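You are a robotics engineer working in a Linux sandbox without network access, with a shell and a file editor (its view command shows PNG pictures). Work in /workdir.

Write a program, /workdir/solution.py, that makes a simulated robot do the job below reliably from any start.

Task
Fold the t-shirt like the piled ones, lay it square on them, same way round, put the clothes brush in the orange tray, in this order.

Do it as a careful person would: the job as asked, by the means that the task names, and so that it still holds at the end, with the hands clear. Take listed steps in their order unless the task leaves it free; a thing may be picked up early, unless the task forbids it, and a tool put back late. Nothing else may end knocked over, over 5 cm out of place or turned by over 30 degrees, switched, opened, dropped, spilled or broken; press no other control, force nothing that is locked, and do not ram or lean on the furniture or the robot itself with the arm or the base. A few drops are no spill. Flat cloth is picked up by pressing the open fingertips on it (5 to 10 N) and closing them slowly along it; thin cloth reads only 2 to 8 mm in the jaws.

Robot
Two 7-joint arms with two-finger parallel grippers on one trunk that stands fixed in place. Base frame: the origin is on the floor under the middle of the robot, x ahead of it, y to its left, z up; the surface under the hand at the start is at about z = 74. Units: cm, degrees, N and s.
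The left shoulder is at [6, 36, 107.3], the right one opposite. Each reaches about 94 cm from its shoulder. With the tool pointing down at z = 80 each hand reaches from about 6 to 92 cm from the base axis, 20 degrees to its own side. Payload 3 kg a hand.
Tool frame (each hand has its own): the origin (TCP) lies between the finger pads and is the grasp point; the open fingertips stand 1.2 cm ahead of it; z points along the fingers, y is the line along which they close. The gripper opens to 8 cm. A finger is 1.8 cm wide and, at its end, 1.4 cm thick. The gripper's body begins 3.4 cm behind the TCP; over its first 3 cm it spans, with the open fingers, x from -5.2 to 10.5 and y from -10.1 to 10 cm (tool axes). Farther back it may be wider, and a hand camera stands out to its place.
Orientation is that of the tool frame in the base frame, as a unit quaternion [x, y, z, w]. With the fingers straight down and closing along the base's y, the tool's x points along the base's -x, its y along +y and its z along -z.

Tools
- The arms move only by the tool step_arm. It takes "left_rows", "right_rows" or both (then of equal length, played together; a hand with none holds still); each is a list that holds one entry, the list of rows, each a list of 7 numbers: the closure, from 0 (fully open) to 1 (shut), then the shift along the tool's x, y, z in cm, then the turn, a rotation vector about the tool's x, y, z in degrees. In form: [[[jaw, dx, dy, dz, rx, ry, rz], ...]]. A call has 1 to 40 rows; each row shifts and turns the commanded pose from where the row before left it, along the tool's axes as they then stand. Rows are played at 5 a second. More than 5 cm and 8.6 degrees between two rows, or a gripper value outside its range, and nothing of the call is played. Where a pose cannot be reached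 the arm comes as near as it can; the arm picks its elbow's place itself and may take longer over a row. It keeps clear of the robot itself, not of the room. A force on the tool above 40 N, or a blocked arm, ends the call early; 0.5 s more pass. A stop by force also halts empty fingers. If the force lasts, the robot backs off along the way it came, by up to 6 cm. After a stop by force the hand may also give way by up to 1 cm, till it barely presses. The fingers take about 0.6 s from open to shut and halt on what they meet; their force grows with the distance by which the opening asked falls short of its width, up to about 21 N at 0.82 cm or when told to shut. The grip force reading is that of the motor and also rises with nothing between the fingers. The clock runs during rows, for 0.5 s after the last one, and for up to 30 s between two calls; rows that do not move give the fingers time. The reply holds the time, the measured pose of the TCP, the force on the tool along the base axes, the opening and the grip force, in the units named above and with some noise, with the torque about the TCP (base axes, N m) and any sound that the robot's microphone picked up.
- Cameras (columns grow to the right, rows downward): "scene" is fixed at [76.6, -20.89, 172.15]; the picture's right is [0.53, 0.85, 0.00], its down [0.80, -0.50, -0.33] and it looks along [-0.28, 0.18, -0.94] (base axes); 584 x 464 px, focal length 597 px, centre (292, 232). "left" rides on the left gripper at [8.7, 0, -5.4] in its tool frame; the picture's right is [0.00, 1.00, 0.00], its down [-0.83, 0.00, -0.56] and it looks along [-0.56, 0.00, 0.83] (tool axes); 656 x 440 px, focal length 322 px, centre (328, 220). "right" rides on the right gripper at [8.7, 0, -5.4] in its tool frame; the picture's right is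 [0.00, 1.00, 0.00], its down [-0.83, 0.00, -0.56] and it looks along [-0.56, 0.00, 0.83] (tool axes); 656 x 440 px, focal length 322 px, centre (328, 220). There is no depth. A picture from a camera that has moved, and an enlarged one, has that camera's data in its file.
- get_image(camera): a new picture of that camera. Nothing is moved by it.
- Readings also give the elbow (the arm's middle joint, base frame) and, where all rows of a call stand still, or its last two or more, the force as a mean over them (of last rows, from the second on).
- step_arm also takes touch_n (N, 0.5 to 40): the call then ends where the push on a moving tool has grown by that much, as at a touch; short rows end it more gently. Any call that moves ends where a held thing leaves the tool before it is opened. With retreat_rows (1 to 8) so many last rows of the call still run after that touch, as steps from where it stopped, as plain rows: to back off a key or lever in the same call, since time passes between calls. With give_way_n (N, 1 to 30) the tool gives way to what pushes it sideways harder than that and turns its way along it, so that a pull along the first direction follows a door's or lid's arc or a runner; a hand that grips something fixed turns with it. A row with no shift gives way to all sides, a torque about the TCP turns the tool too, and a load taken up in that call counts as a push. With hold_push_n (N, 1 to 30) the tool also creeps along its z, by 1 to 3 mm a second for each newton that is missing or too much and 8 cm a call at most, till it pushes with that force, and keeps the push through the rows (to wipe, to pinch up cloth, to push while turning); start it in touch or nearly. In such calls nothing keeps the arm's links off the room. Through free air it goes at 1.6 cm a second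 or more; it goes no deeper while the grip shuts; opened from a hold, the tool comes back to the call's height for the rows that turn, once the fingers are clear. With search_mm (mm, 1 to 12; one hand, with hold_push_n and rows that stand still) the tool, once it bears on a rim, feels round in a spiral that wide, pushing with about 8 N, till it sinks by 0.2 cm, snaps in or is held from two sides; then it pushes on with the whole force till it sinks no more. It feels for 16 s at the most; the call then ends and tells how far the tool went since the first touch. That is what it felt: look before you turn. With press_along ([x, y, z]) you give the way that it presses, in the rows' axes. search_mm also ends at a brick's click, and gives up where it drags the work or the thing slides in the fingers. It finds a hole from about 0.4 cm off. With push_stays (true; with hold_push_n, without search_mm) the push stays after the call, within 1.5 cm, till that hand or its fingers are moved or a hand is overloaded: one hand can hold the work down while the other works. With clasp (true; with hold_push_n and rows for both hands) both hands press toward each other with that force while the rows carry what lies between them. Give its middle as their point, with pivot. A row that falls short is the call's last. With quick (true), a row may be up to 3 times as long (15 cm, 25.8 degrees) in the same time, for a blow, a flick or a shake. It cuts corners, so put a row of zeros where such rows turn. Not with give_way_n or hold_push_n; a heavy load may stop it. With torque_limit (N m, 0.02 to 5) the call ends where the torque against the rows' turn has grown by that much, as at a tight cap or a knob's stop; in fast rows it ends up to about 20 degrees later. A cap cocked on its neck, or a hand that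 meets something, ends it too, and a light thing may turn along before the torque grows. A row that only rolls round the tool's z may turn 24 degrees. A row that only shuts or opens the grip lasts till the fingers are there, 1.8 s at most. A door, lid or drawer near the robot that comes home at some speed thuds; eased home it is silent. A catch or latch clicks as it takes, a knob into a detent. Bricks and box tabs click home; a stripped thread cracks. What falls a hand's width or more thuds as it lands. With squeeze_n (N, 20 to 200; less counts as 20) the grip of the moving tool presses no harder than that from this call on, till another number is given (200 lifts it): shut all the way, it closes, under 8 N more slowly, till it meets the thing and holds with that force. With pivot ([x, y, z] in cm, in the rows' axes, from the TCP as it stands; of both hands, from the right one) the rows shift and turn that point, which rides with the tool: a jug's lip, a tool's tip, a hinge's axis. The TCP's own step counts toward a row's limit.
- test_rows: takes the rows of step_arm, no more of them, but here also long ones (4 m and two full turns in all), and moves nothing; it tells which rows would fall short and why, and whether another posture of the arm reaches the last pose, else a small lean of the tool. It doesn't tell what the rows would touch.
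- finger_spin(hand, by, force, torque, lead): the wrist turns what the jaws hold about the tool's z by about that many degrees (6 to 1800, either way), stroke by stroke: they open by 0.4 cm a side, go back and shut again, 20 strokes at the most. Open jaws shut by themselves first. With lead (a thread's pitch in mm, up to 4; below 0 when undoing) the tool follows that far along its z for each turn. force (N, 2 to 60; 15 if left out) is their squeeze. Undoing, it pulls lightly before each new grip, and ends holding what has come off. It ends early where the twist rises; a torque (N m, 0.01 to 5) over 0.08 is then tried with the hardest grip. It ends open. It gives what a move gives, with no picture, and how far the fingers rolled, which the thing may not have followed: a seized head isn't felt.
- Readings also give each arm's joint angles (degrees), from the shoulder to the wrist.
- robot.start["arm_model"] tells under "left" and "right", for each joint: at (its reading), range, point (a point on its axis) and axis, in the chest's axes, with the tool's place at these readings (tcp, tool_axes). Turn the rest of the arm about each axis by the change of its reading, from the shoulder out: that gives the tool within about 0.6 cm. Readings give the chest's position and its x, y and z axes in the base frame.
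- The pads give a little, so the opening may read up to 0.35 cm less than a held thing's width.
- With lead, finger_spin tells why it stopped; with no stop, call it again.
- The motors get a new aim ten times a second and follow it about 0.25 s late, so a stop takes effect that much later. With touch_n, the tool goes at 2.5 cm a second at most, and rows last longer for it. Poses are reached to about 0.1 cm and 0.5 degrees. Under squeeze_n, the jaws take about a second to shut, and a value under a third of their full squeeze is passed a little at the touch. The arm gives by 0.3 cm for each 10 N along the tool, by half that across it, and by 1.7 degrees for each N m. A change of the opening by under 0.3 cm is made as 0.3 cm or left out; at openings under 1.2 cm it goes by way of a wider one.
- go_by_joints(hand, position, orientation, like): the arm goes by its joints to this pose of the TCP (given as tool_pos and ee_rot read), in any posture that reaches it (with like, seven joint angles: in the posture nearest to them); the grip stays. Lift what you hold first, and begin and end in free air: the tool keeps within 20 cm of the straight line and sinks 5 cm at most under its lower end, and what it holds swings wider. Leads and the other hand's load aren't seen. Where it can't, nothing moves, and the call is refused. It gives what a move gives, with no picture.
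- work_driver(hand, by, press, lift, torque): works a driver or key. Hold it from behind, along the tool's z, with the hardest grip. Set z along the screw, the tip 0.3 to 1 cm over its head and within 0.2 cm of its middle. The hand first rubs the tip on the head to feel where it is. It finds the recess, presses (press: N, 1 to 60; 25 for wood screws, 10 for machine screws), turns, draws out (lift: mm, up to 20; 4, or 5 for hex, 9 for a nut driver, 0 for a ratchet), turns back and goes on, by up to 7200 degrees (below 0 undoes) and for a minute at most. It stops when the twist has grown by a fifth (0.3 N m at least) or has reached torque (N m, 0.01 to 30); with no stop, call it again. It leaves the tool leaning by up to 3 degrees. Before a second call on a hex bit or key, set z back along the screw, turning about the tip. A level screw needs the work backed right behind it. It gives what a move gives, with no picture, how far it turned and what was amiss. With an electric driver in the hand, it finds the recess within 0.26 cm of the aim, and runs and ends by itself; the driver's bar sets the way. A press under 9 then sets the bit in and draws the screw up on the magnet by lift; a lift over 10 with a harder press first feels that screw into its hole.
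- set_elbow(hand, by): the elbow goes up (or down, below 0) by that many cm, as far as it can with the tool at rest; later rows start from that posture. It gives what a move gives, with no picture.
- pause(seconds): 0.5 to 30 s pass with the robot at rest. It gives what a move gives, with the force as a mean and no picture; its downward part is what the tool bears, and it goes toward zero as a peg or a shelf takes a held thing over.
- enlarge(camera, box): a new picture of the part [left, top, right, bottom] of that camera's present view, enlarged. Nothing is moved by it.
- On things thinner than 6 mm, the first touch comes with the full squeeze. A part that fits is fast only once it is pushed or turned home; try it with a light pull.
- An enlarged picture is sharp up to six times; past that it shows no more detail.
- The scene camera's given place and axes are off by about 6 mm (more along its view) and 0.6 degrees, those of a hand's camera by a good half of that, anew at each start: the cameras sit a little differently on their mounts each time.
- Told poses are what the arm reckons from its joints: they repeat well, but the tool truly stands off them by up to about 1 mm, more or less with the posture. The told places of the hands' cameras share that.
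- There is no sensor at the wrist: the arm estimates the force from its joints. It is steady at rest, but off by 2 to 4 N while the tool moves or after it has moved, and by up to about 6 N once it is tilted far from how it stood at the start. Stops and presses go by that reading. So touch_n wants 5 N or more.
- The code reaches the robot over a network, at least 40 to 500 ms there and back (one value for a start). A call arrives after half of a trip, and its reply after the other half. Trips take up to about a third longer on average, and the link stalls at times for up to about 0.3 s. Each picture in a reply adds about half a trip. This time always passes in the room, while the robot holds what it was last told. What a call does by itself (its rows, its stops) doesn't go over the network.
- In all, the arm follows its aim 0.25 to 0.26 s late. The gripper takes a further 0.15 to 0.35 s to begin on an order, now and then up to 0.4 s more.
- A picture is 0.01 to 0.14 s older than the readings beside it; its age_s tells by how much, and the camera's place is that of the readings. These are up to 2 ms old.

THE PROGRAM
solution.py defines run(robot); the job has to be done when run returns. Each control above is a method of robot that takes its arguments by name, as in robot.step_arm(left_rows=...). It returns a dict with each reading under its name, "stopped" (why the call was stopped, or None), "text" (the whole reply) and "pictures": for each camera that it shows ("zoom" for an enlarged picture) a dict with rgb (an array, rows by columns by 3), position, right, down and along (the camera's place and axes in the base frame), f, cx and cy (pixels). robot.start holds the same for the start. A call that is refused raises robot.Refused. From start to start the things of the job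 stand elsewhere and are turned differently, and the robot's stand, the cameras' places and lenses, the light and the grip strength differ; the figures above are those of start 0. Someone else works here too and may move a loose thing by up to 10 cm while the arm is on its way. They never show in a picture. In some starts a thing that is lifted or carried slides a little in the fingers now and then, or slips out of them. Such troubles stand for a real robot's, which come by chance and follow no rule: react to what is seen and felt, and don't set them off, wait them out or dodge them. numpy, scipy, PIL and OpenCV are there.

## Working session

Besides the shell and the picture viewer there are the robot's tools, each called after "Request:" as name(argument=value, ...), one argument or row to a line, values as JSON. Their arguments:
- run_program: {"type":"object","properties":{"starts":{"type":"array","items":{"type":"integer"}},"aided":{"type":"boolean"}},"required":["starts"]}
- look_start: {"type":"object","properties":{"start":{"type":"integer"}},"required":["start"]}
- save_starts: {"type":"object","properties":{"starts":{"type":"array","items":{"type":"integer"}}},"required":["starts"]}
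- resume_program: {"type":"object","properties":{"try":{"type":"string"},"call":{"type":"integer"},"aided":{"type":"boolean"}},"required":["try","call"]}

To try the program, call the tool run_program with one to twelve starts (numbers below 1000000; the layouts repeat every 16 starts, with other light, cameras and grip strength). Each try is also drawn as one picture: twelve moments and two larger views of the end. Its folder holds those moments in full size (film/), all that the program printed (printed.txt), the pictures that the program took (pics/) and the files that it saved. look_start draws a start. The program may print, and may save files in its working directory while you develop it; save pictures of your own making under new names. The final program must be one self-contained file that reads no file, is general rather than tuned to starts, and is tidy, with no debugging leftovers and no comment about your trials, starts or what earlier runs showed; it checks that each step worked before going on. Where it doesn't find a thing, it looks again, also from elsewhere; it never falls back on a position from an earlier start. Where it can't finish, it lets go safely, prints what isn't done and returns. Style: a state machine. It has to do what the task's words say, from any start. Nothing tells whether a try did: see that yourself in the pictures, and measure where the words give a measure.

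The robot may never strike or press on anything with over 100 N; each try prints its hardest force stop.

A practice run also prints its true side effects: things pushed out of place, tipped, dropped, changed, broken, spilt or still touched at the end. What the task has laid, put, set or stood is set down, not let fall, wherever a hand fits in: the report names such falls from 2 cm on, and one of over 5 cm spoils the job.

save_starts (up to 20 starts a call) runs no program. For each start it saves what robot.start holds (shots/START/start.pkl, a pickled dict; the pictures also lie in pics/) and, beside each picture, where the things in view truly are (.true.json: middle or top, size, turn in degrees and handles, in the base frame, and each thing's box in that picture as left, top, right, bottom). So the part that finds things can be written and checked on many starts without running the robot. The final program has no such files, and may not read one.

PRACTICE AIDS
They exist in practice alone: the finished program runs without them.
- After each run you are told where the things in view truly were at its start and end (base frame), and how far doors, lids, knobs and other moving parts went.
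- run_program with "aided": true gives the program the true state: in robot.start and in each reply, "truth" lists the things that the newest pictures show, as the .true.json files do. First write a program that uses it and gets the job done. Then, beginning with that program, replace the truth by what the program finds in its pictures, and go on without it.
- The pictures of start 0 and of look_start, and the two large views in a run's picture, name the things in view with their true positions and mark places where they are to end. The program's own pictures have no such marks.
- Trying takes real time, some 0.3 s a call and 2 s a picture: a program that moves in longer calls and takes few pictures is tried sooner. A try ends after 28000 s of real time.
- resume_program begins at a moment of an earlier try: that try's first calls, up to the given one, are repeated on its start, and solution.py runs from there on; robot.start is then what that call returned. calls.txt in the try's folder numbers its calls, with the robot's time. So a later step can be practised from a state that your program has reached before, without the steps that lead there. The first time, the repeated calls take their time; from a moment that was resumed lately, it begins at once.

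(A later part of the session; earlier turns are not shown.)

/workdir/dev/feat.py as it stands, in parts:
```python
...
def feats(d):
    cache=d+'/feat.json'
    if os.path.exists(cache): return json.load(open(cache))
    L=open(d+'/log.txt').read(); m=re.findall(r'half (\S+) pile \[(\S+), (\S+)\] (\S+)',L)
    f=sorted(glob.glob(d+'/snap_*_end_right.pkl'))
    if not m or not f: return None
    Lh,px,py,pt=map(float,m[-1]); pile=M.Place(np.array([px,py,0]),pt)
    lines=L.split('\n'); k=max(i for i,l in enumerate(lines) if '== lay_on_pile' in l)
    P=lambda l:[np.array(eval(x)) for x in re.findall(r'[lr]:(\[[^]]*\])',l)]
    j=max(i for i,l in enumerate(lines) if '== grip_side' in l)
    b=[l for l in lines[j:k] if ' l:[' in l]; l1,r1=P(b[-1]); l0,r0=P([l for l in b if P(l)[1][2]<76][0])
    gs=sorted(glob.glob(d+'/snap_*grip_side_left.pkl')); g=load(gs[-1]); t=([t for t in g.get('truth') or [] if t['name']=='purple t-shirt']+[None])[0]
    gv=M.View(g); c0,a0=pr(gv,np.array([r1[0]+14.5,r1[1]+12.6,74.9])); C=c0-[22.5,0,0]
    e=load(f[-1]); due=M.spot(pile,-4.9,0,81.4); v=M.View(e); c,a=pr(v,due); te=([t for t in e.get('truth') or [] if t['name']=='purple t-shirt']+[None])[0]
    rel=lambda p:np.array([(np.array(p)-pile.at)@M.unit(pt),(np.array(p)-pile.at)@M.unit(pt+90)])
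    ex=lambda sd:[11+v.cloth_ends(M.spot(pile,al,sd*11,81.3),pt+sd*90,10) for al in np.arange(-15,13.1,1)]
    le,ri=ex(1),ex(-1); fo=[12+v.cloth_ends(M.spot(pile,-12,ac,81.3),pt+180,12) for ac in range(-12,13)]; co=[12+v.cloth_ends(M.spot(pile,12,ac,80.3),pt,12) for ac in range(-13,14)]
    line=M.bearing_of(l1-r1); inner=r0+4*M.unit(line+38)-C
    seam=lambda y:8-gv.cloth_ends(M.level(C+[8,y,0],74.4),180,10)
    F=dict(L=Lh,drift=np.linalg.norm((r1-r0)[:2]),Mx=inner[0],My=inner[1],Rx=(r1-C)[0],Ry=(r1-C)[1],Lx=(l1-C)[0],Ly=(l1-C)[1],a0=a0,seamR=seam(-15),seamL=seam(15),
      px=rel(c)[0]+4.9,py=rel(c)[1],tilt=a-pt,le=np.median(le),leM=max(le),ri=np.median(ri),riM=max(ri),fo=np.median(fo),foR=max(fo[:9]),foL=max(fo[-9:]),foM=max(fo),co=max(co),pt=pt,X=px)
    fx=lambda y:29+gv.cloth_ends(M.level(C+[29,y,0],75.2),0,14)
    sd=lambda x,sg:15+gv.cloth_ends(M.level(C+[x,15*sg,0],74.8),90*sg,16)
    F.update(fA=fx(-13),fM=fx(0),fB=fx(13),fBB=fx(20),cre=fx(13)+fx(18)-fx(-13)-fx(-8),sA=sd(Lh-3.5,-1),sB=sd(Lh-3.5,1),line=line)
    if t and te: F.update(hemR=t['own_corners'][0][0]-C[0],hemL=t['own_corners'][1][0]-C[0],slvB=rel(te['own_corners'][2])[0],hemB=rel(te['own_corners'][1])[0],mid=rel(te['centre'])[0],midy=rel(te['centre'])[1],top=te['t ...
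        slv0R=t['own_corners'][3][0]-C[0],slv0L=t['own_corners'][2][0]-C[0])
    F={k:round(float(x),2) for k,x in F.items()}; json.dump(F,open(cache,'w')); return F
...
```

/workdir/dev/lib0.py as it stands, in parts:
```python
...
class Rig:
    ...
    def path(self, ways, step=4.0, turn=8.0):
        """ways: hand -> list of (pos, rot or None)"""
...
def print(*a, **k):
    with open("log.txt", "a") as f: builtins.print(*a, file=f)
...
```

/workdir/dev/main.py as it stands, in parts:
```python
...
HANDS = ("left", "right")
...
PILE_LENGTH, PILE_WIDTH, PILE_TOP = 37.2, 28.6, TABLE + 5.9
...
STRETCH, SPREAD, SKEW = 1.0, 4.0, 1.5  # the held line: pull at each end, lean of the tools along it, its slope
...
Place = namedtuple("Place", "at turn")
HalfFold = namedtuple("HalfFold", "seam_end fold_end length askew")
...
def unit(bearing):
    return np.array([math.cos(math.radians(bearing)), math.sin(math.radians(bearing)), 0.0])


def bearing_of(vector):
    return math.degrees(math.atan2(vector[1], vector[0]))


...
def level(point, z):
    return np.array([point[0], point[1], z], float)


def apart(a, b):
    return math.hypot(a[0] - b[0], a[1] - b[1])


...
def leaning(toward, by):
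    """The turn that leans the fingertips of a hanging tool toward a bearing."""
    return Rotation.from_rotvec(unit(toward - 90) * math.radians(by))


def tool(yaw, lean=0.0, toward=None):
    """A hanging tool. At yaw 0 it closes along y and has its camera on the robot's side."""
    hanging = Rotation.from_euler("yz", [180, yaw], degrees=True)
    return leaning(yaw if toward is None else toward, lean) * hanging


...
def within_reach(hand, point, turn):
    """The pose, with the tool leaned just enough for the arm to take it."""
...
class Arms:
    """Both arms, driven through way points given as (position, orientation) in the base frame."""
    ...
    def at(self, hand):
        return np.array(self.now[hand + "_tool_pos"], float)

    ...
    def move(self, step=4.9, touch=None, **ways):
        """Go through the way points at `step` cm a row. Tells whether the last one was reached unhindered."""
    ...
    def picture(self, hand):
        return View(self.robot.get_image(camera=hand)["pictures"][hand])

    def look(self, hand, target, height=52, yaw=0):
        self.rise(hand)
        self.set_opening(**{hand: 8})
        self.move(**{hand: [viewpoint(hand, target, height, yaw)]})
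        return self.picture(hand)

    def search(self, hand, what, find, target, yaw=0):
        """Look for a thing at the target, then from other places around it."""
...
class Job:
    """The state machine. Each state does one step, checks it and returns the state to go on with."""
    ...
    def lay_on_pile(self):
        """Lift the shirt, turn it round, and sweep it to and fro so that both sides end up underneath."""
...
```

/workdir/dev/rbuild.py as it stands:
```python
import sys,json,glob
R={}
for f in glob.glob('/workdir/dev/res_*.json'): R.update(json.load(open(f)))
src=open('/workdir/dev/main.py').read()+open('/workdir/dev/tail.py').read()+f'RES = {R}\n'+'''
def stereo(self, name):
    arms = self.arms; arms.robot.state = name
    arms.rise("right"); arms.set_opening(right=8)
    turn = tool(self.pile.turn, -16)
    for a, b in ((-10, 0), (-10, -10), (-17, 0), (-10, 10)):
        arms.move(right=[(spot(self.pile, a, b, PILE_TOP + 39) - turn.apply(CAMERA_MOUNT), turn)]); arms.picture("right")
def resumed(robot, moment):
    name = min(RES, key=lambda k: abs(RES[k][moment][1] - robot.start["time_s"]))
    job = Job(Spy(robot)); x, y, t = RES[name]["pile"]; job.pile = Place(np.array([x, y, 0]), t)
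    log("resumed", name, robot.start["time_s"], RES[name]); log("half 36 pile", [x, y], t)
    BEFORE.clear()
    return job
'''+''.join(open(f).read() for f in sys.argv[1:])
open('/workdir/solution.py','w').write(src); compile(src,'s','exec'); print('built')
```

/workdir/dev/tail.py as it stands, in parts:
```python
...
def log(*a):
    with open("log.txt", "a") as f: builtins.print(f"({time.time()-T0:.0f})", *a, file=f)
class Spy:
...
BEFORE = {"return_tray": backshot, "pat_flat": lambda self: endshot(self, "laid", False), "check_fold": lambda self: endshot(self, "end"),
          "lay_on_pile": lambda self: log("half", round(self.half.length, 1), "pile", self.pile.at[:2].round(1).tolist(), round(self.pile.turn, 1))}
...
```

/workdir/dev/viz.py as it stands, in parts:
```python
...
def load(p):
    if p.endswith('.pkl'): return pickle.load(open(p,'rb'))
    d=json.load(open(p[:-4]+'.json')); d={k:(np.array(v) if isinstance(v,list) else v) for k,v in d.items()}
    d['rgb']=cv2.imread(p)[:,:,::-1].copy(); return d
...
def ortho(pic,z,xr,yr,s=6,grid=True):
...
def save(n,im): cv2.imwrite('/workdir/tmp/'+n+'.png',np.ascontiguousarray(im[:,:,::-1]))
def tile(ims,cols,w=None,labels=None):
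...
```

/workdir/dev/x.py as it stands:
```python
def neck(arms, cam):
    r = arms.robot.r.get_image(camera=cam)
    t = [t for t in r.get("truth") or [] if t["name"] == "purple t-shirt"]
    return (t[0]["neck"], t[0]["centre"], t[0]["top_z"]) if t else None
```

View /workdir/tmp/a.png

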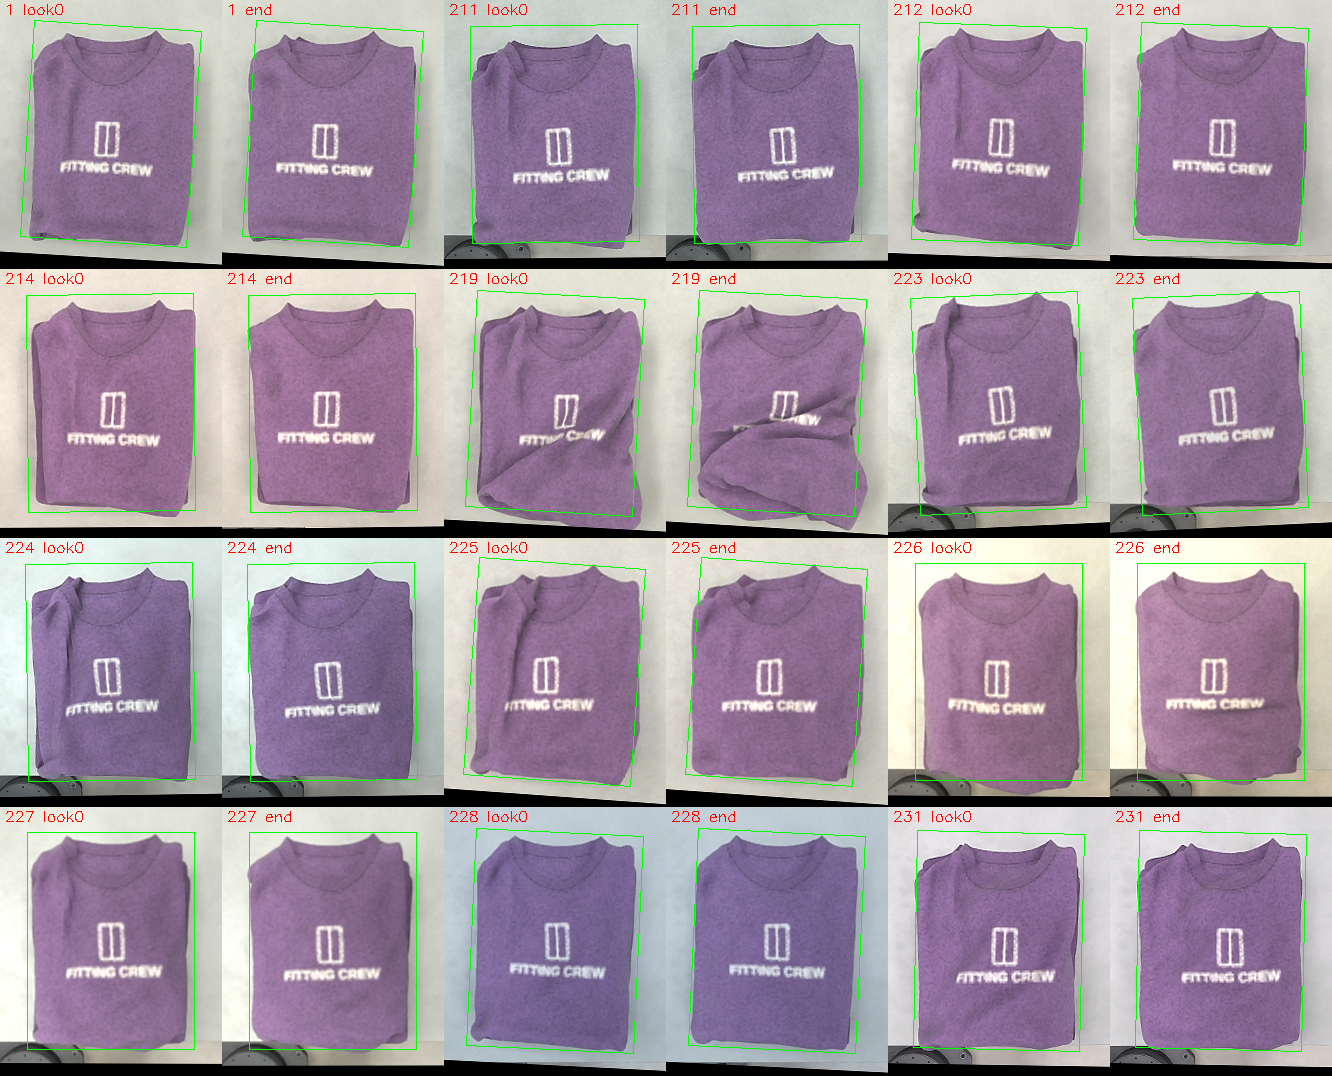

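```bash
cd /workdir/dev; python3 - <<'E'
import glob,re,numpy as np
from feat import *
for d in sorted(glob.glob('/workdir/runs/082_*')+glob.glob('/workdir/runs/072_*')+glob.glob('/workdir/runs/071_*')):
    L=open(d+'/log.txt').read().split('\n'); k=max(i for i,l in enumerate(L) if '== lay_on_pile' in l)
    ls=[l for l in L[k-3:k+12] if ' l:[' in l]; b=[l for l in L[:k] if ' l:[' in l][-1:]+[l for l in L[k:] if ' l:[' in l][:5]
    F=feats(d)
    print(d[14:].replace('start',''),'R',*[re.findall(r'w=(\S+)',l)[1] for l in b[:1]+b[1::2]],'L',*[re.findall(r'w=(\S+)',l)[0] for l in b[:2]],'F',re.findall(r'F=(\S+)',b[0])[1],*[f'{k} {F.get(k,np.nan):.1f}' for k in ('hemR','hemL','Mx','Rx','drift','hemB','foM')], 'STOP' if any('STOP' in l for l in L[k-4:k]) else '')
E
python3 - <<'E'
import sys; sys.path.insert(0,'/workdir/dev')
from viz import *
ims=[]
for s in (219,211,226):
    d=f'/workdir/runs/082_start{s}'; fs=sorted(glob.glob(d+'/snap_*grip_side_left.pkl')); p=load(fs[-1])
    ims.append(ortho(p,74.5,(22,85),(-32,48),5.4))
save('a',tile(ims,3))
E
```

```text
071_0 R 0.61 0.54 0.54 0.54 L 0.65 0.61 F 5.5 hemR 4.5 hemL 6.1 Mx 9.3 Rx 8.2 drift 2.5 hemB 11.2 foM 18.8 
071_10 R 0.71 0.68 0.68 0.68 L 0.68 0.68 F 8.7 hemR 5.1 hemL 5.2 Mx 9.7 Rx 8.0 drift 1.9 hemB 10.3 foM 18.5 
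071_12 R 0.43 0.39 0.39 0.39 L 0.82 0.35 F 7.6 hemR 5.2 hemL 5.9 Mx 9.5 Rx 8.0 drift 2.2 hemB 8.9 foM 18.9 
071_13 R 0.68 0.65 0.61 0.65 L 0.72 0.68 F 6.8 hemR 7.2 hemL 5.0 Mx 9.6 Rx 8.1 drift 2.1 hemB 14.5 foM 17.6 
071_14 R 0.46 0.43 0.43 0.43 L 0.47 0.44 F 6.8 hemR 6.3 hemL 7.1 Mx 9.4 Rx 8.1 drift 2.4 hemB 5.0 foM 20.6 
071_15 R 0.41 0.41 0.4 0.4 L 0.83 0.5 F 6.8 hemR 5.2 hemL 6.2 Mx 9.3 Rx 8.0 drift 2.4 hemB 7.8 foM 17.5 
071_3 R 0.62 0.45 0.45 0.45 L 0.67 0.62 F 5.7 hemR 5.2 hemL 5.9 Mx 9.3 Rx 8.0 drift 2.3 hemB 7.4 foM 19.8 
071_4 R 0.52 0.5 0.49 0.49 L 0.42 0.41 F 6.8 hemR 6.0 hemL 5.7 Mx 9.2 Rx 8.0 drift 2.6 hemB 13.1 foM 17.6 
071_5 R 0.65 0.54 0.54 0.54 L 0.72 0.68 F 6.1 hemR 6.0 hemL 5.3 Mx 9.5 Rx 8.1 drift 2.2 hemB 10.5 foM 18.1 
071_6 R 0.5 0.47 0.47 0.47 L 0.49 0.47 F 8.3 hemR 6.0 hemL 6.5 Mx 9.3 Rx 8.0 drift 2.4 hemB 10.1 foM 18.3 
071_7 R 0.42 0.42 0.42 0.42 L 0.61 0.47 F 3.6 hemR 5.2 hemL 6.5 Mx 9.0 Rx 8.1 drift 2.8 hemB 7.6 foM 18.9 
071_9 R 0.75 0.7 0.7 0.73 L 0.66 0.62 F 6.0 hemR 5.5 hemL 6.7 Mx 9.9 Rx 8.1 drift 1.7 hemB 6.3 foM 19.8 
072_0 R 0.68 0.58 0.54 0.54 L 0.65 0.65 F 6.4 hemR 5.1 hemL 6.0 Mx 9.3 Rx 7.9 drift 2.2 hemB 11.4 foM 18.0 
072_1 R 0.46 0.42 0.42 0.42 L 0.62 0.51 F 7.2 hemR 5.9 hemL 4.9 Mx 10.0 Rx 7.9 drift 1.2 hemB 4.9 foM 20.2 
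072_11 R 0.38 0.35 0.35 0.35 L 0.67 0.64 F 9.7 hemR 7.0 hemL 5.8 Mx 9.1 Rx 7.6 drift 2.2 hemB 8.3 foM 18.3 
072_14 R 0.39 0.36 0.36 0.36 L 0.88 0.55 F 8.9 hemR 6.9 hemL 5.8 Mx 9.2 Rx 7.8 drift 2.2 hemB 5.7 foM 19.9 
072_15 R 0.5 0.5 0.49 0.5 L 0.43 0.43 F 4.7 hemR 5.9 hemL 5.4 Mx 9.1 Rx 7.8 drift 2.4 hemB 8.3 foM 19.4 
072_2 R 0.6 0.46 0.43 0.46 L 0.46 0.46 F 5.8 hemR 7.2 hemL 6.7 Mx 9.7 Rx 7.7 drift 1.4 hemB 9.9 foM 17.8 
072_3 R 0.5 0.5 0.48 0.5 L 0.48 0.48 F 7.2 hemR 4.9 hemL 6.3 Mx 9.1 Rx 7.6 drift 2.1 hemB 8.7 foM 19.0 STOP
072_4 R 0.49 0.49 0.49 0.5 L 0.41 0.41 F 8.4 hemR 4.3 hemL 7.0 Mx 8.9 Rx 7.9 drift 2.7 hemB 10.8 foM 17.6 
072_6 R 0.47 0.43 0.43 0.43 L 0.7 0.67 F 10.8 hemR 5.5 hemL 5.8 Mx 9.4 Rx 7.8 drift 2.0 hemB 7.3 foM 18.4 
072_7 R 0.61 0.49 0.47 0.47 L 0.51 0.4 F 4.1 hemR 4.5 hemL 5.1 Mx 9.6 Rx 7.8 drift 1.7 hemB 9.4 foM 18.5 
072_8 R 0.44 0.42 0.42 0.42 L 0.77 0.65 F 6.9 hemR 6.1 hemL 7.7 Mx 9.9 Rx 8.0 drift 1.5 hemB 2.1 foM 18.7 
072_9 R 0.66 0.44 0.44 0.44 L 0.88 0.81 F 7.6 hemR 5.3 hemL 5.4 Mx 9.4 Rx 7.8 drift 2.1 hemB 7.6 foM 18.4 
082_1 R 0.66 0.62 0.62 0.64 L 0.66 0.66 F 8.0 hemR 6.3 hemL 5.9 Mx 9.9 Rx 7.8 drift 1.4 hemB 12.1 foM 19.1 
082_211 R 0.44 0.44 0.44 0.44 L 0.66 0.51 F 6.7 hemR 6.0 hemL 5.6 Mx 9.0 Rx 7.8 drift 2.5 hemB 7.3 foM 18.9 
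082_212 R 0.46 0.46 0.46 0.46 L 0.66 0.63 F 6.2 hemR 4.8 hemL 5.7 Mx 9.0 Rx 7.9 drift 2.6 hemB 8.5 foM 18.5 
082_214 R 0.44 0.42 0.4 0.4 L 0.53 0.49 F 8.5 hemR 6.0 hemL 8.2 Mx 8.8 Rx 7.8 drift 2.6 hemB 11.1 foM 18.8 
082_219 R 0.51 0.5 0.46 0.35 L 0.46 0.45 F 7.7 hemR 5.4 hemL 5.7 Mx 8.9 Rx 7.7 drift 2.4 hemB -8.4 foM 20.5 
082_223 R 0.64 0.67 0.67 0.67 L 0.64 0.41 F 5.0 hemR 5.4 hemL 5.8 Mx 9.0 Rx 7.7 drift 2.3 hemB 10.3 foM 17.9 
082_224 R 0.48 0.46 0.46 0.46 L 0.43 0.43 F 6.9 hemR 7.5 hemL 7.8 Mx 9.7 Rx 7.8 drift 1.6 hemB 7.7 foM 18.6 
082_225 R 0.46 0.43 0.43 0.43 L 0.59 0.57 F 9.0 hemR 5.6 hemL 6.5 Mx 10.1 Rx 7.9 drift 1.2 hemB 2.3 foM 18.3 
082_226 R 0.61 0.53 0.53 0.53 L 0.43 0.4 F 3.9 hemR 5.2 hemL 6.4 Mx 9.1 Rx 7.6 drift 2.1 hemB 4.9 foM 19.2 
082_227 R 0.49 0.48 0.46 0.46 L 0.39 0.39 F 5.9 hemR 4.9 hemL 6.8 Mx 9.1 Rx 7.7 drift 2.3 hemB 9.3 foM 19.1 
082_228 R 0.42 0.38 0.38 0.38 L 0.7 0.64 F 6.4 hemR 5.8 hemL 5.7 Mx 9.2 Rx 7.7 drift 2.1 hemB 7.5 foM 18.1 
082_231 R 0.62 0.43 0.43 0.39 L 0.66 0.62 F 8.4 hemR 5.9 hemL 5.3 Mx 9.2 Rx 7.7 drift 2.1 hemB 7.8 foM 18.8 
```

View /workdir/tmp/a.png

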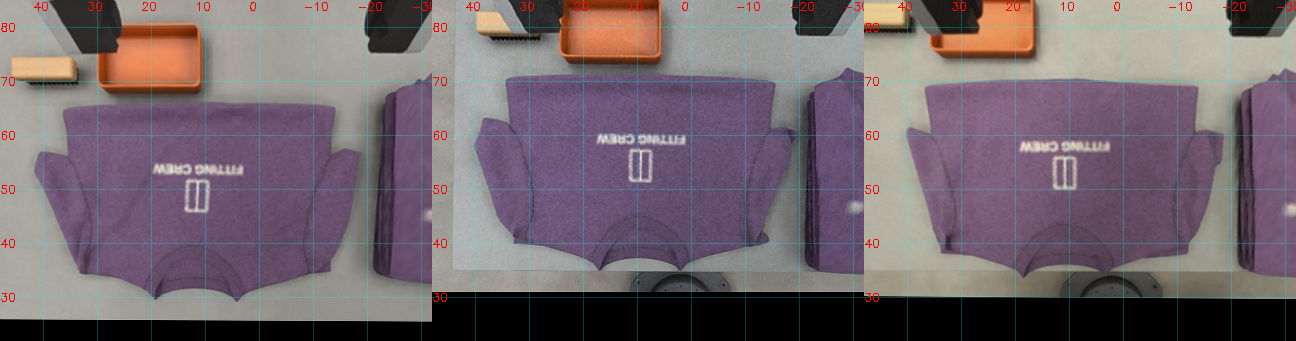

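View /workdir/runs/082_start219/film.png

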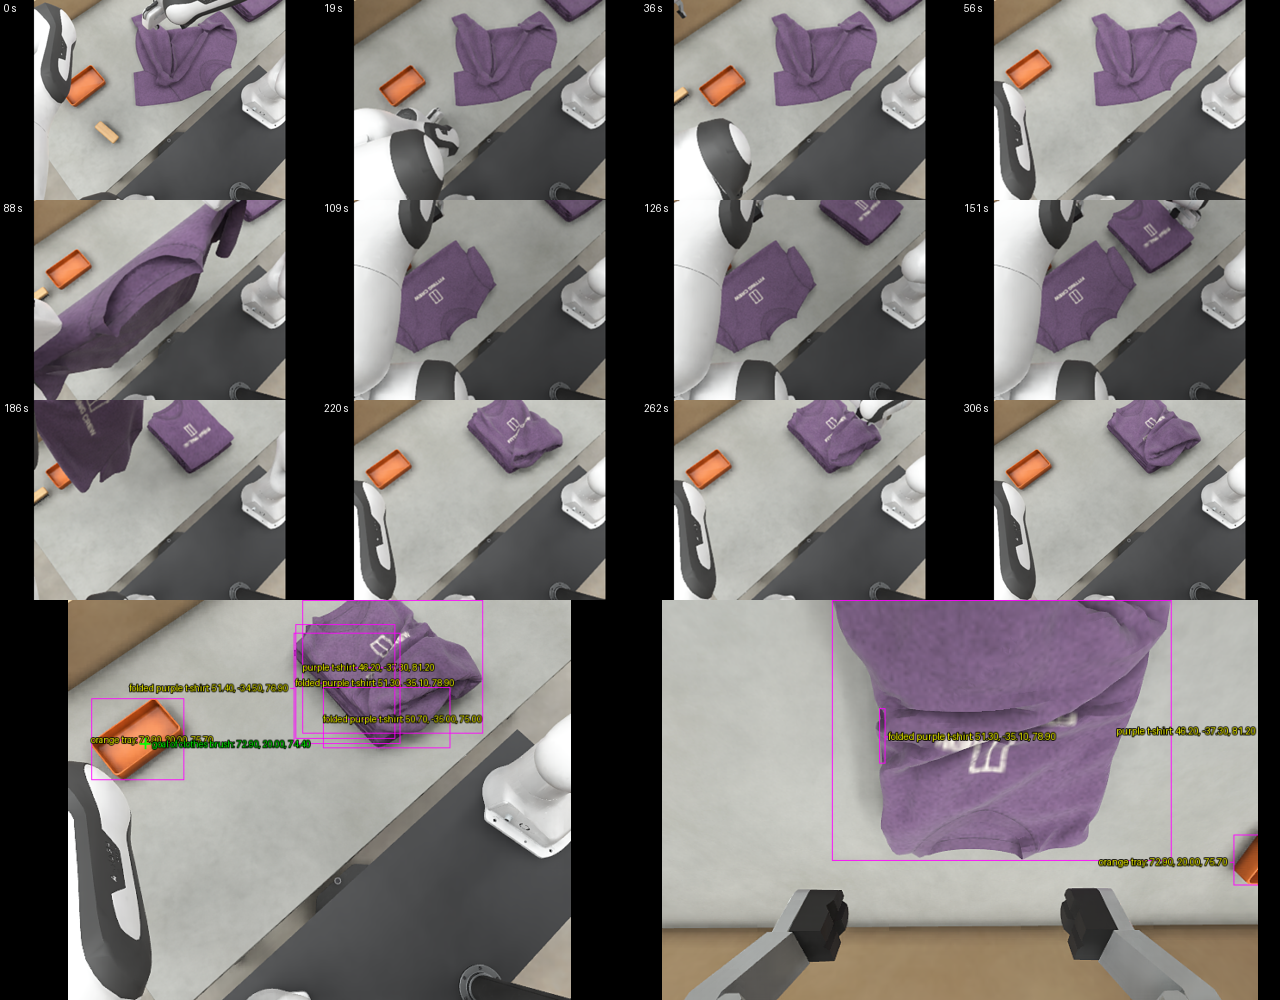

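```bash
cd /workdir/runs; sed -n '/== grip_side/,/== pat_flat/p' 082_start219/log.txt | cut -d' ' -f2- | cut -c1-200 | head -24; cd ../dev; python3 - <<'E'
import glob,re,numpy as np
# right-hand widths through the carry, for all logged runs from 057 on
rows=[]
for d in sorted(glob.glob('/workdir/runs/0[5-8]*')):
    try: L=open(d+'/log.txt').read().split('\n'); k=max(i for i,l in enumerate(L) if '== lay_on_pile' in l)
    except Exception: continue
    b=[l for l in L[:k] if ' l:[' in l][-1:]+[l for l in L[k:] if ' l:[' in l][:5]
    if len(b)<6: continue
    w=np.array([[float(x) for x in re.findall(r'w=(\S+)',l)] for l in b])
    import json,os
    F=json.load(open(d+'/feat.json')) if os.path.exists(d+'/feat.json') else {}
    rows.append((d[14:],w,F.get('hemB',np.nan)))
print(len(rows))
for n,w,h in rows:
    if (w[1]-w[-1]).max()>0.07 or h<3: print(n,'L',w[:,0],'R',w[:,1],h)
E
```

```text
== grip_side after call 76
77 step 165.3 l:[50.5,3.3,118.1] F=-0.1 w=7.95 j=[15,10,19,88,8,98,34] r:[46.0,-40.0,106.0] F=0.1 w=8.0 j=[-6,-25,0,146,0,59,-6]
80 step 174.3 l:[63.3,-1.1,87.9] F=-1.2 w=5.95 j=[9,41,28,93,-20,53,-202] r:[35.2,-2.0,88.1] F=0.2 w=8.0 j=[4,4,45,149,-8,25,109]
81 step 175.9 l:[63.3,-1.3,77.5] F=-0.3 w=5.95 j=[12,52,24,91,-24,44,-200] r:[35.1,-2.1,77.4] F=0.3 w=8.0 j=[37,22,8,147,-21,9,119]
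82 step 177.8 l:[63.4,-1.3,75.5] F=5.2 w=5.95 j=[12,54,24,90,-24,43,-201] r:[35.0,-2.0,75.5] F=7.1 w=8.0 j=[46,25,2,146,-13,6,113]
83 step 180.5 l:[63.3,-1.4,75.6] F=6.6 w=0.46 j=[12,54,24,90,-24,44,-201] r:[37.0,-0.6,75.6] F=7.7 w=0.51 j=[52,27,-3,142,2,8,101]
== lay_on_pile after call 83
half 36.4 pile [51.5, -35.6] -3.2
84 step 185.5 l:[56.9,17.1,132.5] F=-1.2 w=0.45 j=[-4,0,22,81,4,98,-136] r:[57.0,-10.7,132.7] F=0.1 w=0.5 j=[59,7,-38,73,9,100,-10]
85 step 190.5 l:[38.7,-33.5,120.6] F=-1.9 w=0.45 j=[30,21,40,96,35,20,-37] r:[65.9,-36.6,123.4] F=-0.4 w=0.46 j=[31,13,-41,80,16,94,-126]
86 paus 192.8 l:[38.7,-33.5,120.6] F=-2.3 w=0.45 j=[30,21,40,96,35,20,-38] r:[65.9,-36.6,123.4] F=-0.4 w=0.46 j=[31,13,-41,80,16,94,-126]
87 step 195.4 l:[37.4,-47.0,104.7] F=-0.4 w=0.46 j=[56,52,21,65,14,20,-19] r:[65.5,-48.6,106.7] F=0.1 w=0.51 j=[31,17,-45,103,2,68,-132]
88 step 199.2 l:[36.2,-23.3,83.5] F=-1.6 w=0.46 j=[22,47,43,121,15,-10,-42] r:[64.4,-26.2,83.2] F=1.4 w=0.35 j=[52,46,-38,102,-10,61,-93]
89 step 201.4 l:[36.6,-23.3,83.6] F=-0.2 w=3.46 j=[22,46,43,120,15,-11,-41] r:[64.2,-26.2,83.2] F=0.5 w=3.55 j=[51,46,-37,102,-10,62,-93]
90 step 203.8 l:[35.9,-19.5,93.8] F=-1.0 w=6.94 j=[6,30,56,131,16,-1,-37] r:[65.2,-22.1,93.8] F=0.1 w=6.94 j=[56,38,-40,96,-12,74,-94]
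91 step 204.8 l:[35.9,-19.4,98.0] F=-1.5 w=6.94 j=[0,25,62,131,17,4,-36] r:[65.2,-22.2,98.1] F=-0.2 w=6.94 j=[56,35,-40,95,-14,78,-95]
92 go_b 208.3 l:[46.0,35.9,106.0] F=-0.5 w=6.94 j=[0,-25,0,146,0,59,0] r:[65.1,-22.2,98.0] F=1.1 w=6.94 j=[56,35,-40,95,-14,78,-95]
93 go_b 211.4 l:[46.0,35.9,106.0] F=-1.1 w=6.94 j=[0,-25,0,146,0,59,0] r:[46.0,-40.0,106.0] F=-1.1 w=6.94 j=[-5,-25,0,146,0,59,-6]
== pat_flat after call 93
107
057_start14 L [0.6  0.52 0.52 0.51 0.51 3.5 ] R [0.42 0.39 0.39 0.39 0.39 3.48] 2.4
068_start1 L [0.75 0.73 0.7  0.7  0.66 0.66] R [0.37 0.37 0.37 0.37 0.37 0.37] -5.19
068_start10 L [0.68 0.47 0.47 0.47 0.47 0.47] R [0.68 0.74 0.71 0.71 0.62 0.62] 1.3
069_start10 L [0.47 0.43 0.43 0.43 0.43 0.43] R [0.68 0.65 0.65 0.65 0.74 0.37] 6.92
069_start3 L [0.73 0.64 0.64 0.64 0.67 0.64] R [0.45 0.42 0.42 0.42 0.42 0.39] 1.21
070_start15 L [0.7  0.67 0.67 0.67 0.68 0.7 ] R [0.43 0.43 0.43 0.43 0.45 0.43] 2.2
072_start8 L [0.77 0.65 0.65 0.65 0.66 0.68] R [0.44 0.42 0.42 0.42 0.42 0.42] 2.11
072_start9 L [0.88 0.81 0.84 0.84 0.88 0.59] R [0.66 0.44 0.44 0.44 0.44 0.44] 7.59
082_start219 L [0.46 0.45 0.45 0.45 0.46 0.46] R [0.51 0.5  0.46 0.46 0.51 0.35] -8.41
082_start225 L [0.59 0.57 0.57 0.57 0.57 0.59] R [0.46 0.43 0.43 0.43 0.43 0.43] 2.29
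```

```bash
cd /workdir/runs; ls 082_start219/film; python3 - <<'E'
import glob,re,cv2,numpy as np,sys
sys.path.insert(0,'/workdir/dev')
from viz import *
ims=[];lab=[]
for d in sorted(glob.glob('/workdir/runs/082_*')+glob.glob('/workdir/runs/072_*')+glob.glob('/workdir/runs/071_*')+glob.glob('/workdir/runs/068_*')):
    L=open(d+'/log.txt').read().split('\n'); k=max(i for i,l in enumerate(L) if '== lay_on_pile' in l)
    t=float([l for l in L[k:] if ' l:[' in l][0].split()[3])
    for f in glob.glob(d+'/film/*'):
        m=re.search(r'(\d+\.?\d*)s',f.split('/')[-1])
        if m and abs(float(m.group(1))-t-0.5)<1.6: ims.append(cv2.imread(f)[:,:,::-1]); lab.append(d[14:].replace('start','')+f' {float(m.group(1))-t:.1f}')
print(lab)
if ims: save('a',tile(ims[-9:],3,430,lab[-9:]))
E
```

```text
00_0s.png
01_19s.png
02_36s.png
03_56s.png
04_88s.png
05_109s.png
06_126s.png
07_151s.png
08_186s.png
09_220s.png
10_262s.png
11_306s.png
['068_0 0.4', '068_1 0.2', '068_3 0.1', '068_4 -0.1', '068_5 -0.1', '068_6 0.3', '071_0 0.3', '071_12 0.1', '071_3 0.2', '071_4 0.0', '071_5 -0.2', '071_6 0.4', '071_7 0.2', '071_9 0.3', '072_11 0.4', '082_1 0.1', '082_211 -0.4', '082_212 -0.3', '082_219 0.5', '082_224 0.4', '082_225 0.4', '082_226 0.4', '082_227 0.4', '082_228 -0.4']
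```

View /workdir/tmp/a.png

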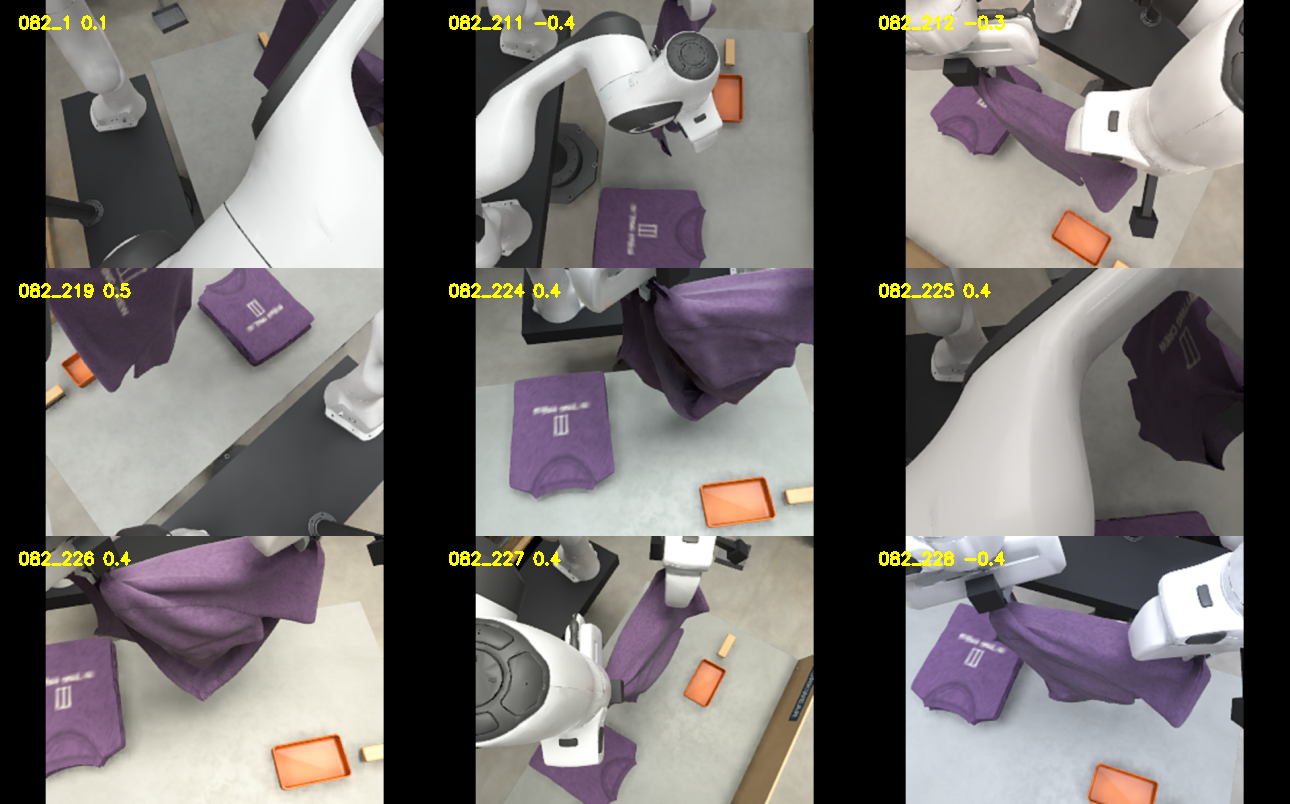

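```bash
cd /workdir/dev; cat > r2.py <<'E'
def tr(robot, tag):
    r = robot.r.get_image(camera="scene"); t = [t for t in r.get("truth") or [] if t["name"] == "purple t-shirt"]
    log(tag, t and t[0].get("own_corners"))
def run(robot):
    job = Job(Spy(robot)); arms = job.arms; job.pile = Place(np.array([51.5, -35.6, 0]), -3.2); BEFORE.clear()
    log("half 36 pile", [51.5, -35.6], -3.2); arms.closure = dict.fromkeys(HANDS, 1.0)
    middle = (arms.at("left") + arms.at("right")) / 2
    half = apart(arms.at("left"), arms.at("right")) / 2 + STRETCH
    line = bearing_of(arms.at("right") - arms.at("left")) % 360
    def carry(stations, step):
        ways = {hand: [] for hand in HANDS}
        for point, heading, *leans in stations:
            for hand, end, yaw, lean in zip(HANDS, (heading + 180, heading), (-65, 122), leans):
                turn = leaning(end + 180, SPREAD) * tool(heading + yaw, lean, heading - 90)
                ways[hand].append(within_reach(hand, np.asarray(point) + half * unit(end), turn))
        arms.move(step, **ways)
    for k, st in enumerate([(level(middle, 80), line, 0, 0), (level(middle + [2, 4, 0], 92), 190, 0, 0), ((53, 5, 104), 205, 0, 0), ((55, 5, 122), 235, 0, 0), ((57, 3, 133), 270, 0, 0)]):
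        carry([st], 3.5); arms.robot.state = f"lift{k}"
        for h in HANDS: arms.picture(h)
        tr(arms.robot, f"lift{k}")
E
python3 rbuild.py r2.py
```

```text
built
```

Request:
resume_program(
  try="082_start219",
  call=83,
  aided=true,
)

```text
start 219: the program ran to its end; ended at 197 s after 20 calls; force stops 0; side effects: crew tray was pushed out of place; crew pile was pushed out of place; crew tee is still touched; picture: runs/083_start219/film.png
truly, at the start (base frame, cm): purple t-shirt middle [46.8, -24.4, 75.1], its own corners (two of the hem, then the upper outer ends) [[45.0, -10.6, 77.4], [76.7, -20.1, 74.2], [37.6, 6.1, 74.1], [47.4, -57.8, 74.1]], the middle of its top edge [25.2, -30.2, 74.2], 53% lying open; clothes brush middle [38.0, 24.7, 75.8], turned 9.0 degrees; crew tray top [62.0, 20.0, 74.4], turned -90.0 degrees; orange tray middle [62.0, 20.0, 75.7], turned -90.0 degrees
truly, at the end (base frame, cm): purple t-shirt middle [55.8, 4.4, 115.7], its own corners (two of the hem, then the upper outer ends) [[59.5, -7.9, 122.8], [58.5, -4.9, 94.3], [51.9, -0.7, 87.0], [61.2, -3.2, 115.0]], the middle of its top edge [54.5, -14.3, 120.8], 12% lying open; clothes brush middle [71.0, 38.8, 75.8], turned 90.0 degrees
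```

```bash
cd /workdir/dev; cut -d' ' -f2- ../runs/083_start219/log.txt | sed 's/ j=[^ ]*//g'; python3 - <<'E'
from viz import *
d='/workdir/runs/083_start219'
save('a',tile([load(glob.glob(f'{d}/snap_*lift{k}_{h}.pkl')[0])['rgb'] for h in ('left','right') for k in range(1,5)],4,330))
E
```

```text
half 36 pile [51.5, -35.6] -3.2
1 step 181.7 l:[64.0,-1.4,79.5] F=-1.1 w=0.45 r:[36.2,-0.7,79.7] F=-1.1 w=0.51
lift0 [[35.4, -9.8, 74.2], [35.0, 33.8, 74.2], [48.7, 31.4, 75.0], [48.5, -12.0, 74.1]]
4 step 185.7 l:[66.0,5.4,92.0] F=-0.4 w=0.45 r:[38.2,0.7,92.0] F=-0.5 w=0.38
lift1 [[40.1, -0.2, 81.9], [34.6, 29.0, 74.2], [48.5, 28.3, 75.0], [48.0, -2.3, 74.9]]
7 step 188.8 l:[65.8,10.8,104.0] F=-1.7 w=0.45 r:[40.2,-0.8,104.0] F=0.4 w=0.38
lift2 [[43.6, -1.3, 93.9], [35.9, 14.7, 74.1], [49.6, 17.8, 74.9], [49.5, -1.6, 86.2]]
10 step 192.3 l:[63.0,16.5,122.1] F=-0.8 w=0.45 r:[46.8,-6.3,121.9] F=-0.5 w=0.37
lift3 [[50.4, -5.2, 111.7], [51.7, -2.1, 83.3], [48.3, 5.6, 76.0], [55.2, -2.4, 103.9]]
13 step 195.6 l:[57.2,17.0,133.0] F=-0.9 w=0.45 r:[56.8,-10.9,133.0] F=0.3 w=0.37
lift4 [[59.5, -7.9, 122.8], [58.6, -4.9, 94.3], [52.0, -0.7, 87.0], [61.3, -3.2, 115.0]]
```

View /workdir/tmp/a.png

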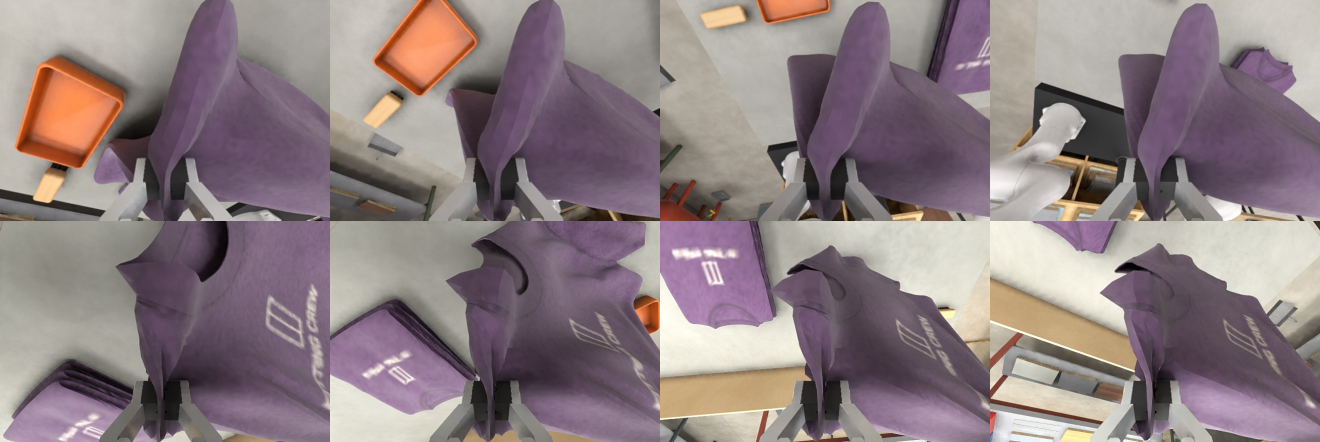

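```bash
cd /workdir/dev; cat > r2.py <<'E'
STOP_AT = None
def run(robot):
    job = Job(Spy(robot)); arms = job.arms; job.pile = Place(np.array([51.5, -35.6, 0]), -3.2); BEFORE.clear()
    arms.closure = dict.fromkeys(HANDS, 1.0); job.shear = 1.3
    job.half = HalfFold(np.array([32.6, -.6, 0]), np.array([65.7, -1.3, 0]), 36.4, 0)
    log("half 36 pile", [51.5, -35.6], -3.2)
    _o = Arms.order
    def order(self, control, **kw):
        r = _o(self, control, **kw); t = [t for t in self.now.get("truth") or [] if t["name"] == "purple t-shirt"]
        if t: log("    ", t[0].get("own_corners"))
        return r
    Arms.order = order
    job.lay_on_pile(); Arms.order = _o
    arms.robot.state = "end"; arms.look("right", level(job.pile.at, PILE_TOP), yaw=job.pile.turn)
E
python3 rbuild.py r2.py
```

```text
built
```

Request:
resume_program(
  try="082_start219",
  call=83,
  aided=true,
)

```text
start 219: the program ran to its end; ended at 214 s after 12 calls; force stops 0; side effects: crew tray was pushed out of place; crew pile was pushed out of place; picture: runs/084_start219/film.png
truly, at the start (base frame, cm): purple t-shirt middle [46.8, -24.4, 75.1], its own corners (two of the hem, then the upper outer ends) [[45.0, -10.6, 77.4], [76.7, -20.1, 74.2], [37.6, 6.1, 74.1], [47.4, -57.8, 74.1]], the middle of its top edge [25.2, -30.2, 74.2], 53% lying open; clothes brush middle [38.0, 24.7, 75.8], turned 9.0 degrees; crew tray top [62.0, 20.0, 74.4], turned -90.0 degrees; orange tray middle [62.0, 20.0, 75.7], turned -90.0 degrees
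truly, at the end (base frame, cm): purple t-shirt middle [44.8, -37.1, 81.5], its own corners (two of the hem, then the upper outer ends) [[40.1, -37.7, 81.1], [40.9, -32.3, 80.0], [54.3, -34.5, 80.0], [56.5, -39.3, 81.3]], the middle of its top edge [66.4, -37.8, 80.0], 28% lying open; crew tray top [72.9, 20.0, 74.4], turned -90.0 degrees; orange tray middle [72.9, 20.0, 75.7], turned -90.0 degrees
```

```bash
cd /workdir/dev; cut -d' ' -f2- ../runs/084_start219/log.txt | sed 's/ j=[^ ]*//g' | head -20; python3 - <<'E'
from viz import *
d='/workdir/runs/084_start219'
save('a',tile([load(glob.glob(f'{d}/snap_*end_right.pkl')[0])['rgb']]+[cv2.imread(f)[:,:,::-1] for f in sorted(glob.glob(d+'/film/*'))[1:8]],4,330))
E
```

```text
half 36 pile [51.5, -35.6] -3.2
== lay_on_pile after call 0
1 step 185.5 l:[56.9,17.0,132.6] F=-1.4 w=0.45 r:[57.0,-10.8,132.7] F=0.7 w=0.5
     [[59.4, -7.8, 122.3], [59.0, -4.0, 93.6], [53.0, 0.2, 86.3], [61.9, -3.0, 114.5]]
2 step 190.6 l:[38.4,-33.4,120.6] F=-2.2 w=0.46 r:[65.8,-36.5,123.4] F=-0.2 w=0.48
     [[40.4, -35.2, 89.4], [40.7, -32.6, 80.2], [54.4, -34.8, 80.0], [61.0, -32.9, 104.1]]
3 paus 192.9 l:[38.4,-33.4,120.6] F=-1.8 w=0.46 r:[65.8,-36.5,123.4] F=-1.3 w=0.48
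     [[40.8, -34.2, 89.4], [40.8, -32.5, 80.0], [54.4, -34.8, 80.0], [61.0, -32.4, 104.1]]
4 step 195.7 l:[37.2,-47.0,104.7] F=-0.6 w=0.46 r:[65.4,-48.7,106.6] F=1.4 w=0.35
     [[40.2, -38.6, 81.2], [41.0, -32.4, 80.4], [54.5, -34.6, 80.0], [59.0, -45.3, 87.0]]
5 step 199.4 l:[36.2,-23.2,83.5] F=-0.9 w=0.46 r:[64.5,-26.0,83.4] F=2.1 w=0.35
     [[40.1, -37.8, 81.1], [40.9, -32.4, 80.1], [54.4, -34.6, 80.0], [56.8, -39.4, 81.4]]
6 step 201.8 l:[36.5,-23.2,83.5] F=-1.1 w=3.46 r:[64.3,-26.1,83.4] F=1.5 w=3.46
     [[40.1, -37.7, 81.1], [40.9, -32.3, 80.0], [54.3, -34.5, 80.0], [56.5, -39.3, 81.3]]
7 step 204.2 l:[35.7,-19.4,94.0] F=-1.3 w=6.94 r:[65.3,-22.1,94.1] F=0.1 w=6.94
     [[40.1, -37.7, 81.1], [40.9, -32.3, 80.0], [54.3, -34.5, 80.0], [56.5, -39.3, 81.3]]
8 step 205.2 l:[35.8,-19.4,98.0] F=-1.5 w=6.94 r:[65.3,-22.1,98.0] F=1.1 w=6.94
     [[40.1, -37.7, 81.1], [40.9, -32.3, 80.0], [54.3, -34.5, 80.0], [56.5, -39.3, 81.3]]
9 go_b 208.1 l:[46.0,36.0,106.0] F=0.6 w=6.94 r:[65.3,-22.0,98.0] F=1.8 w=6.94
     [[40.1, -37.7, 81.1], [40.9, -32.3, 80.0], [54.3, -34.5, 80.0], [56.5, -39.3, 81.3]]
```

View /workdir/tmp/a.png

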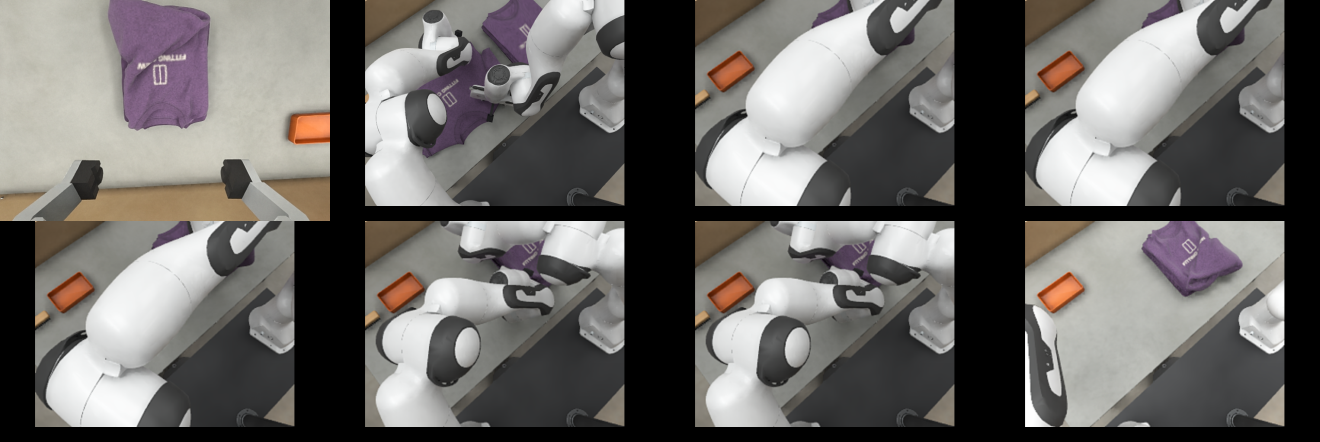

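```bash
cd /workdir/dev; echo 'STRETCH = 0.3' > x.py; python3 rbuild.py r2.py x.py
```

```text
built
```

Request:
resume_program(
  try="082_start219",
  call=83,
  aided=true,
)

```text
start 219: the program ran to its end; ended at 213 s after 12 calls; force stops 0; side effects: crew tray was pushed out of place; crew pile was pushed out of place; picture: runs/085_start219/film.png
truly, at the start (base frame, cm): purple t-shirt middle [46.8, -24.4, 75.1], its own corners (two of the hem, then the upper outer ends) [[45.0, -10.6, 77.4], [76.7, -20.1, 74.2], [37.6, 6.1, 74.1], [47.4, -57.8, 74.1]], the middle of its top edge [25.2, -30.2, 74.2], 53% lying open; clothes brush middle [38.0, 24.7, 75.8], turned 9.0 degrees; crew tray top [62.0, 20.0, 74.4], turned -90.0 degrees; orange tray middle [62.0, 20.0, 75.7], turned -90.0 degrees
truly, at the end (base frame, cm): purple t-shirt middle [48.3, -36.8, 81.8], its own corners (two of the hem, then the upper outer ends) [[60.4, -36.9, 80.0], [57.7, -34.3, 80.0], [52.9, -34.6, 80.0], [56.8, -39.8, 81.1]], the middle of its top edge [66.9, -38.2, 80.0], 26% lying open; crew tray top [72.9, 20.0, 74.4], turned -90.0 degrees; orange tray middle [72.9, 20.0, 75.7], turned -90.0 degrees
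```

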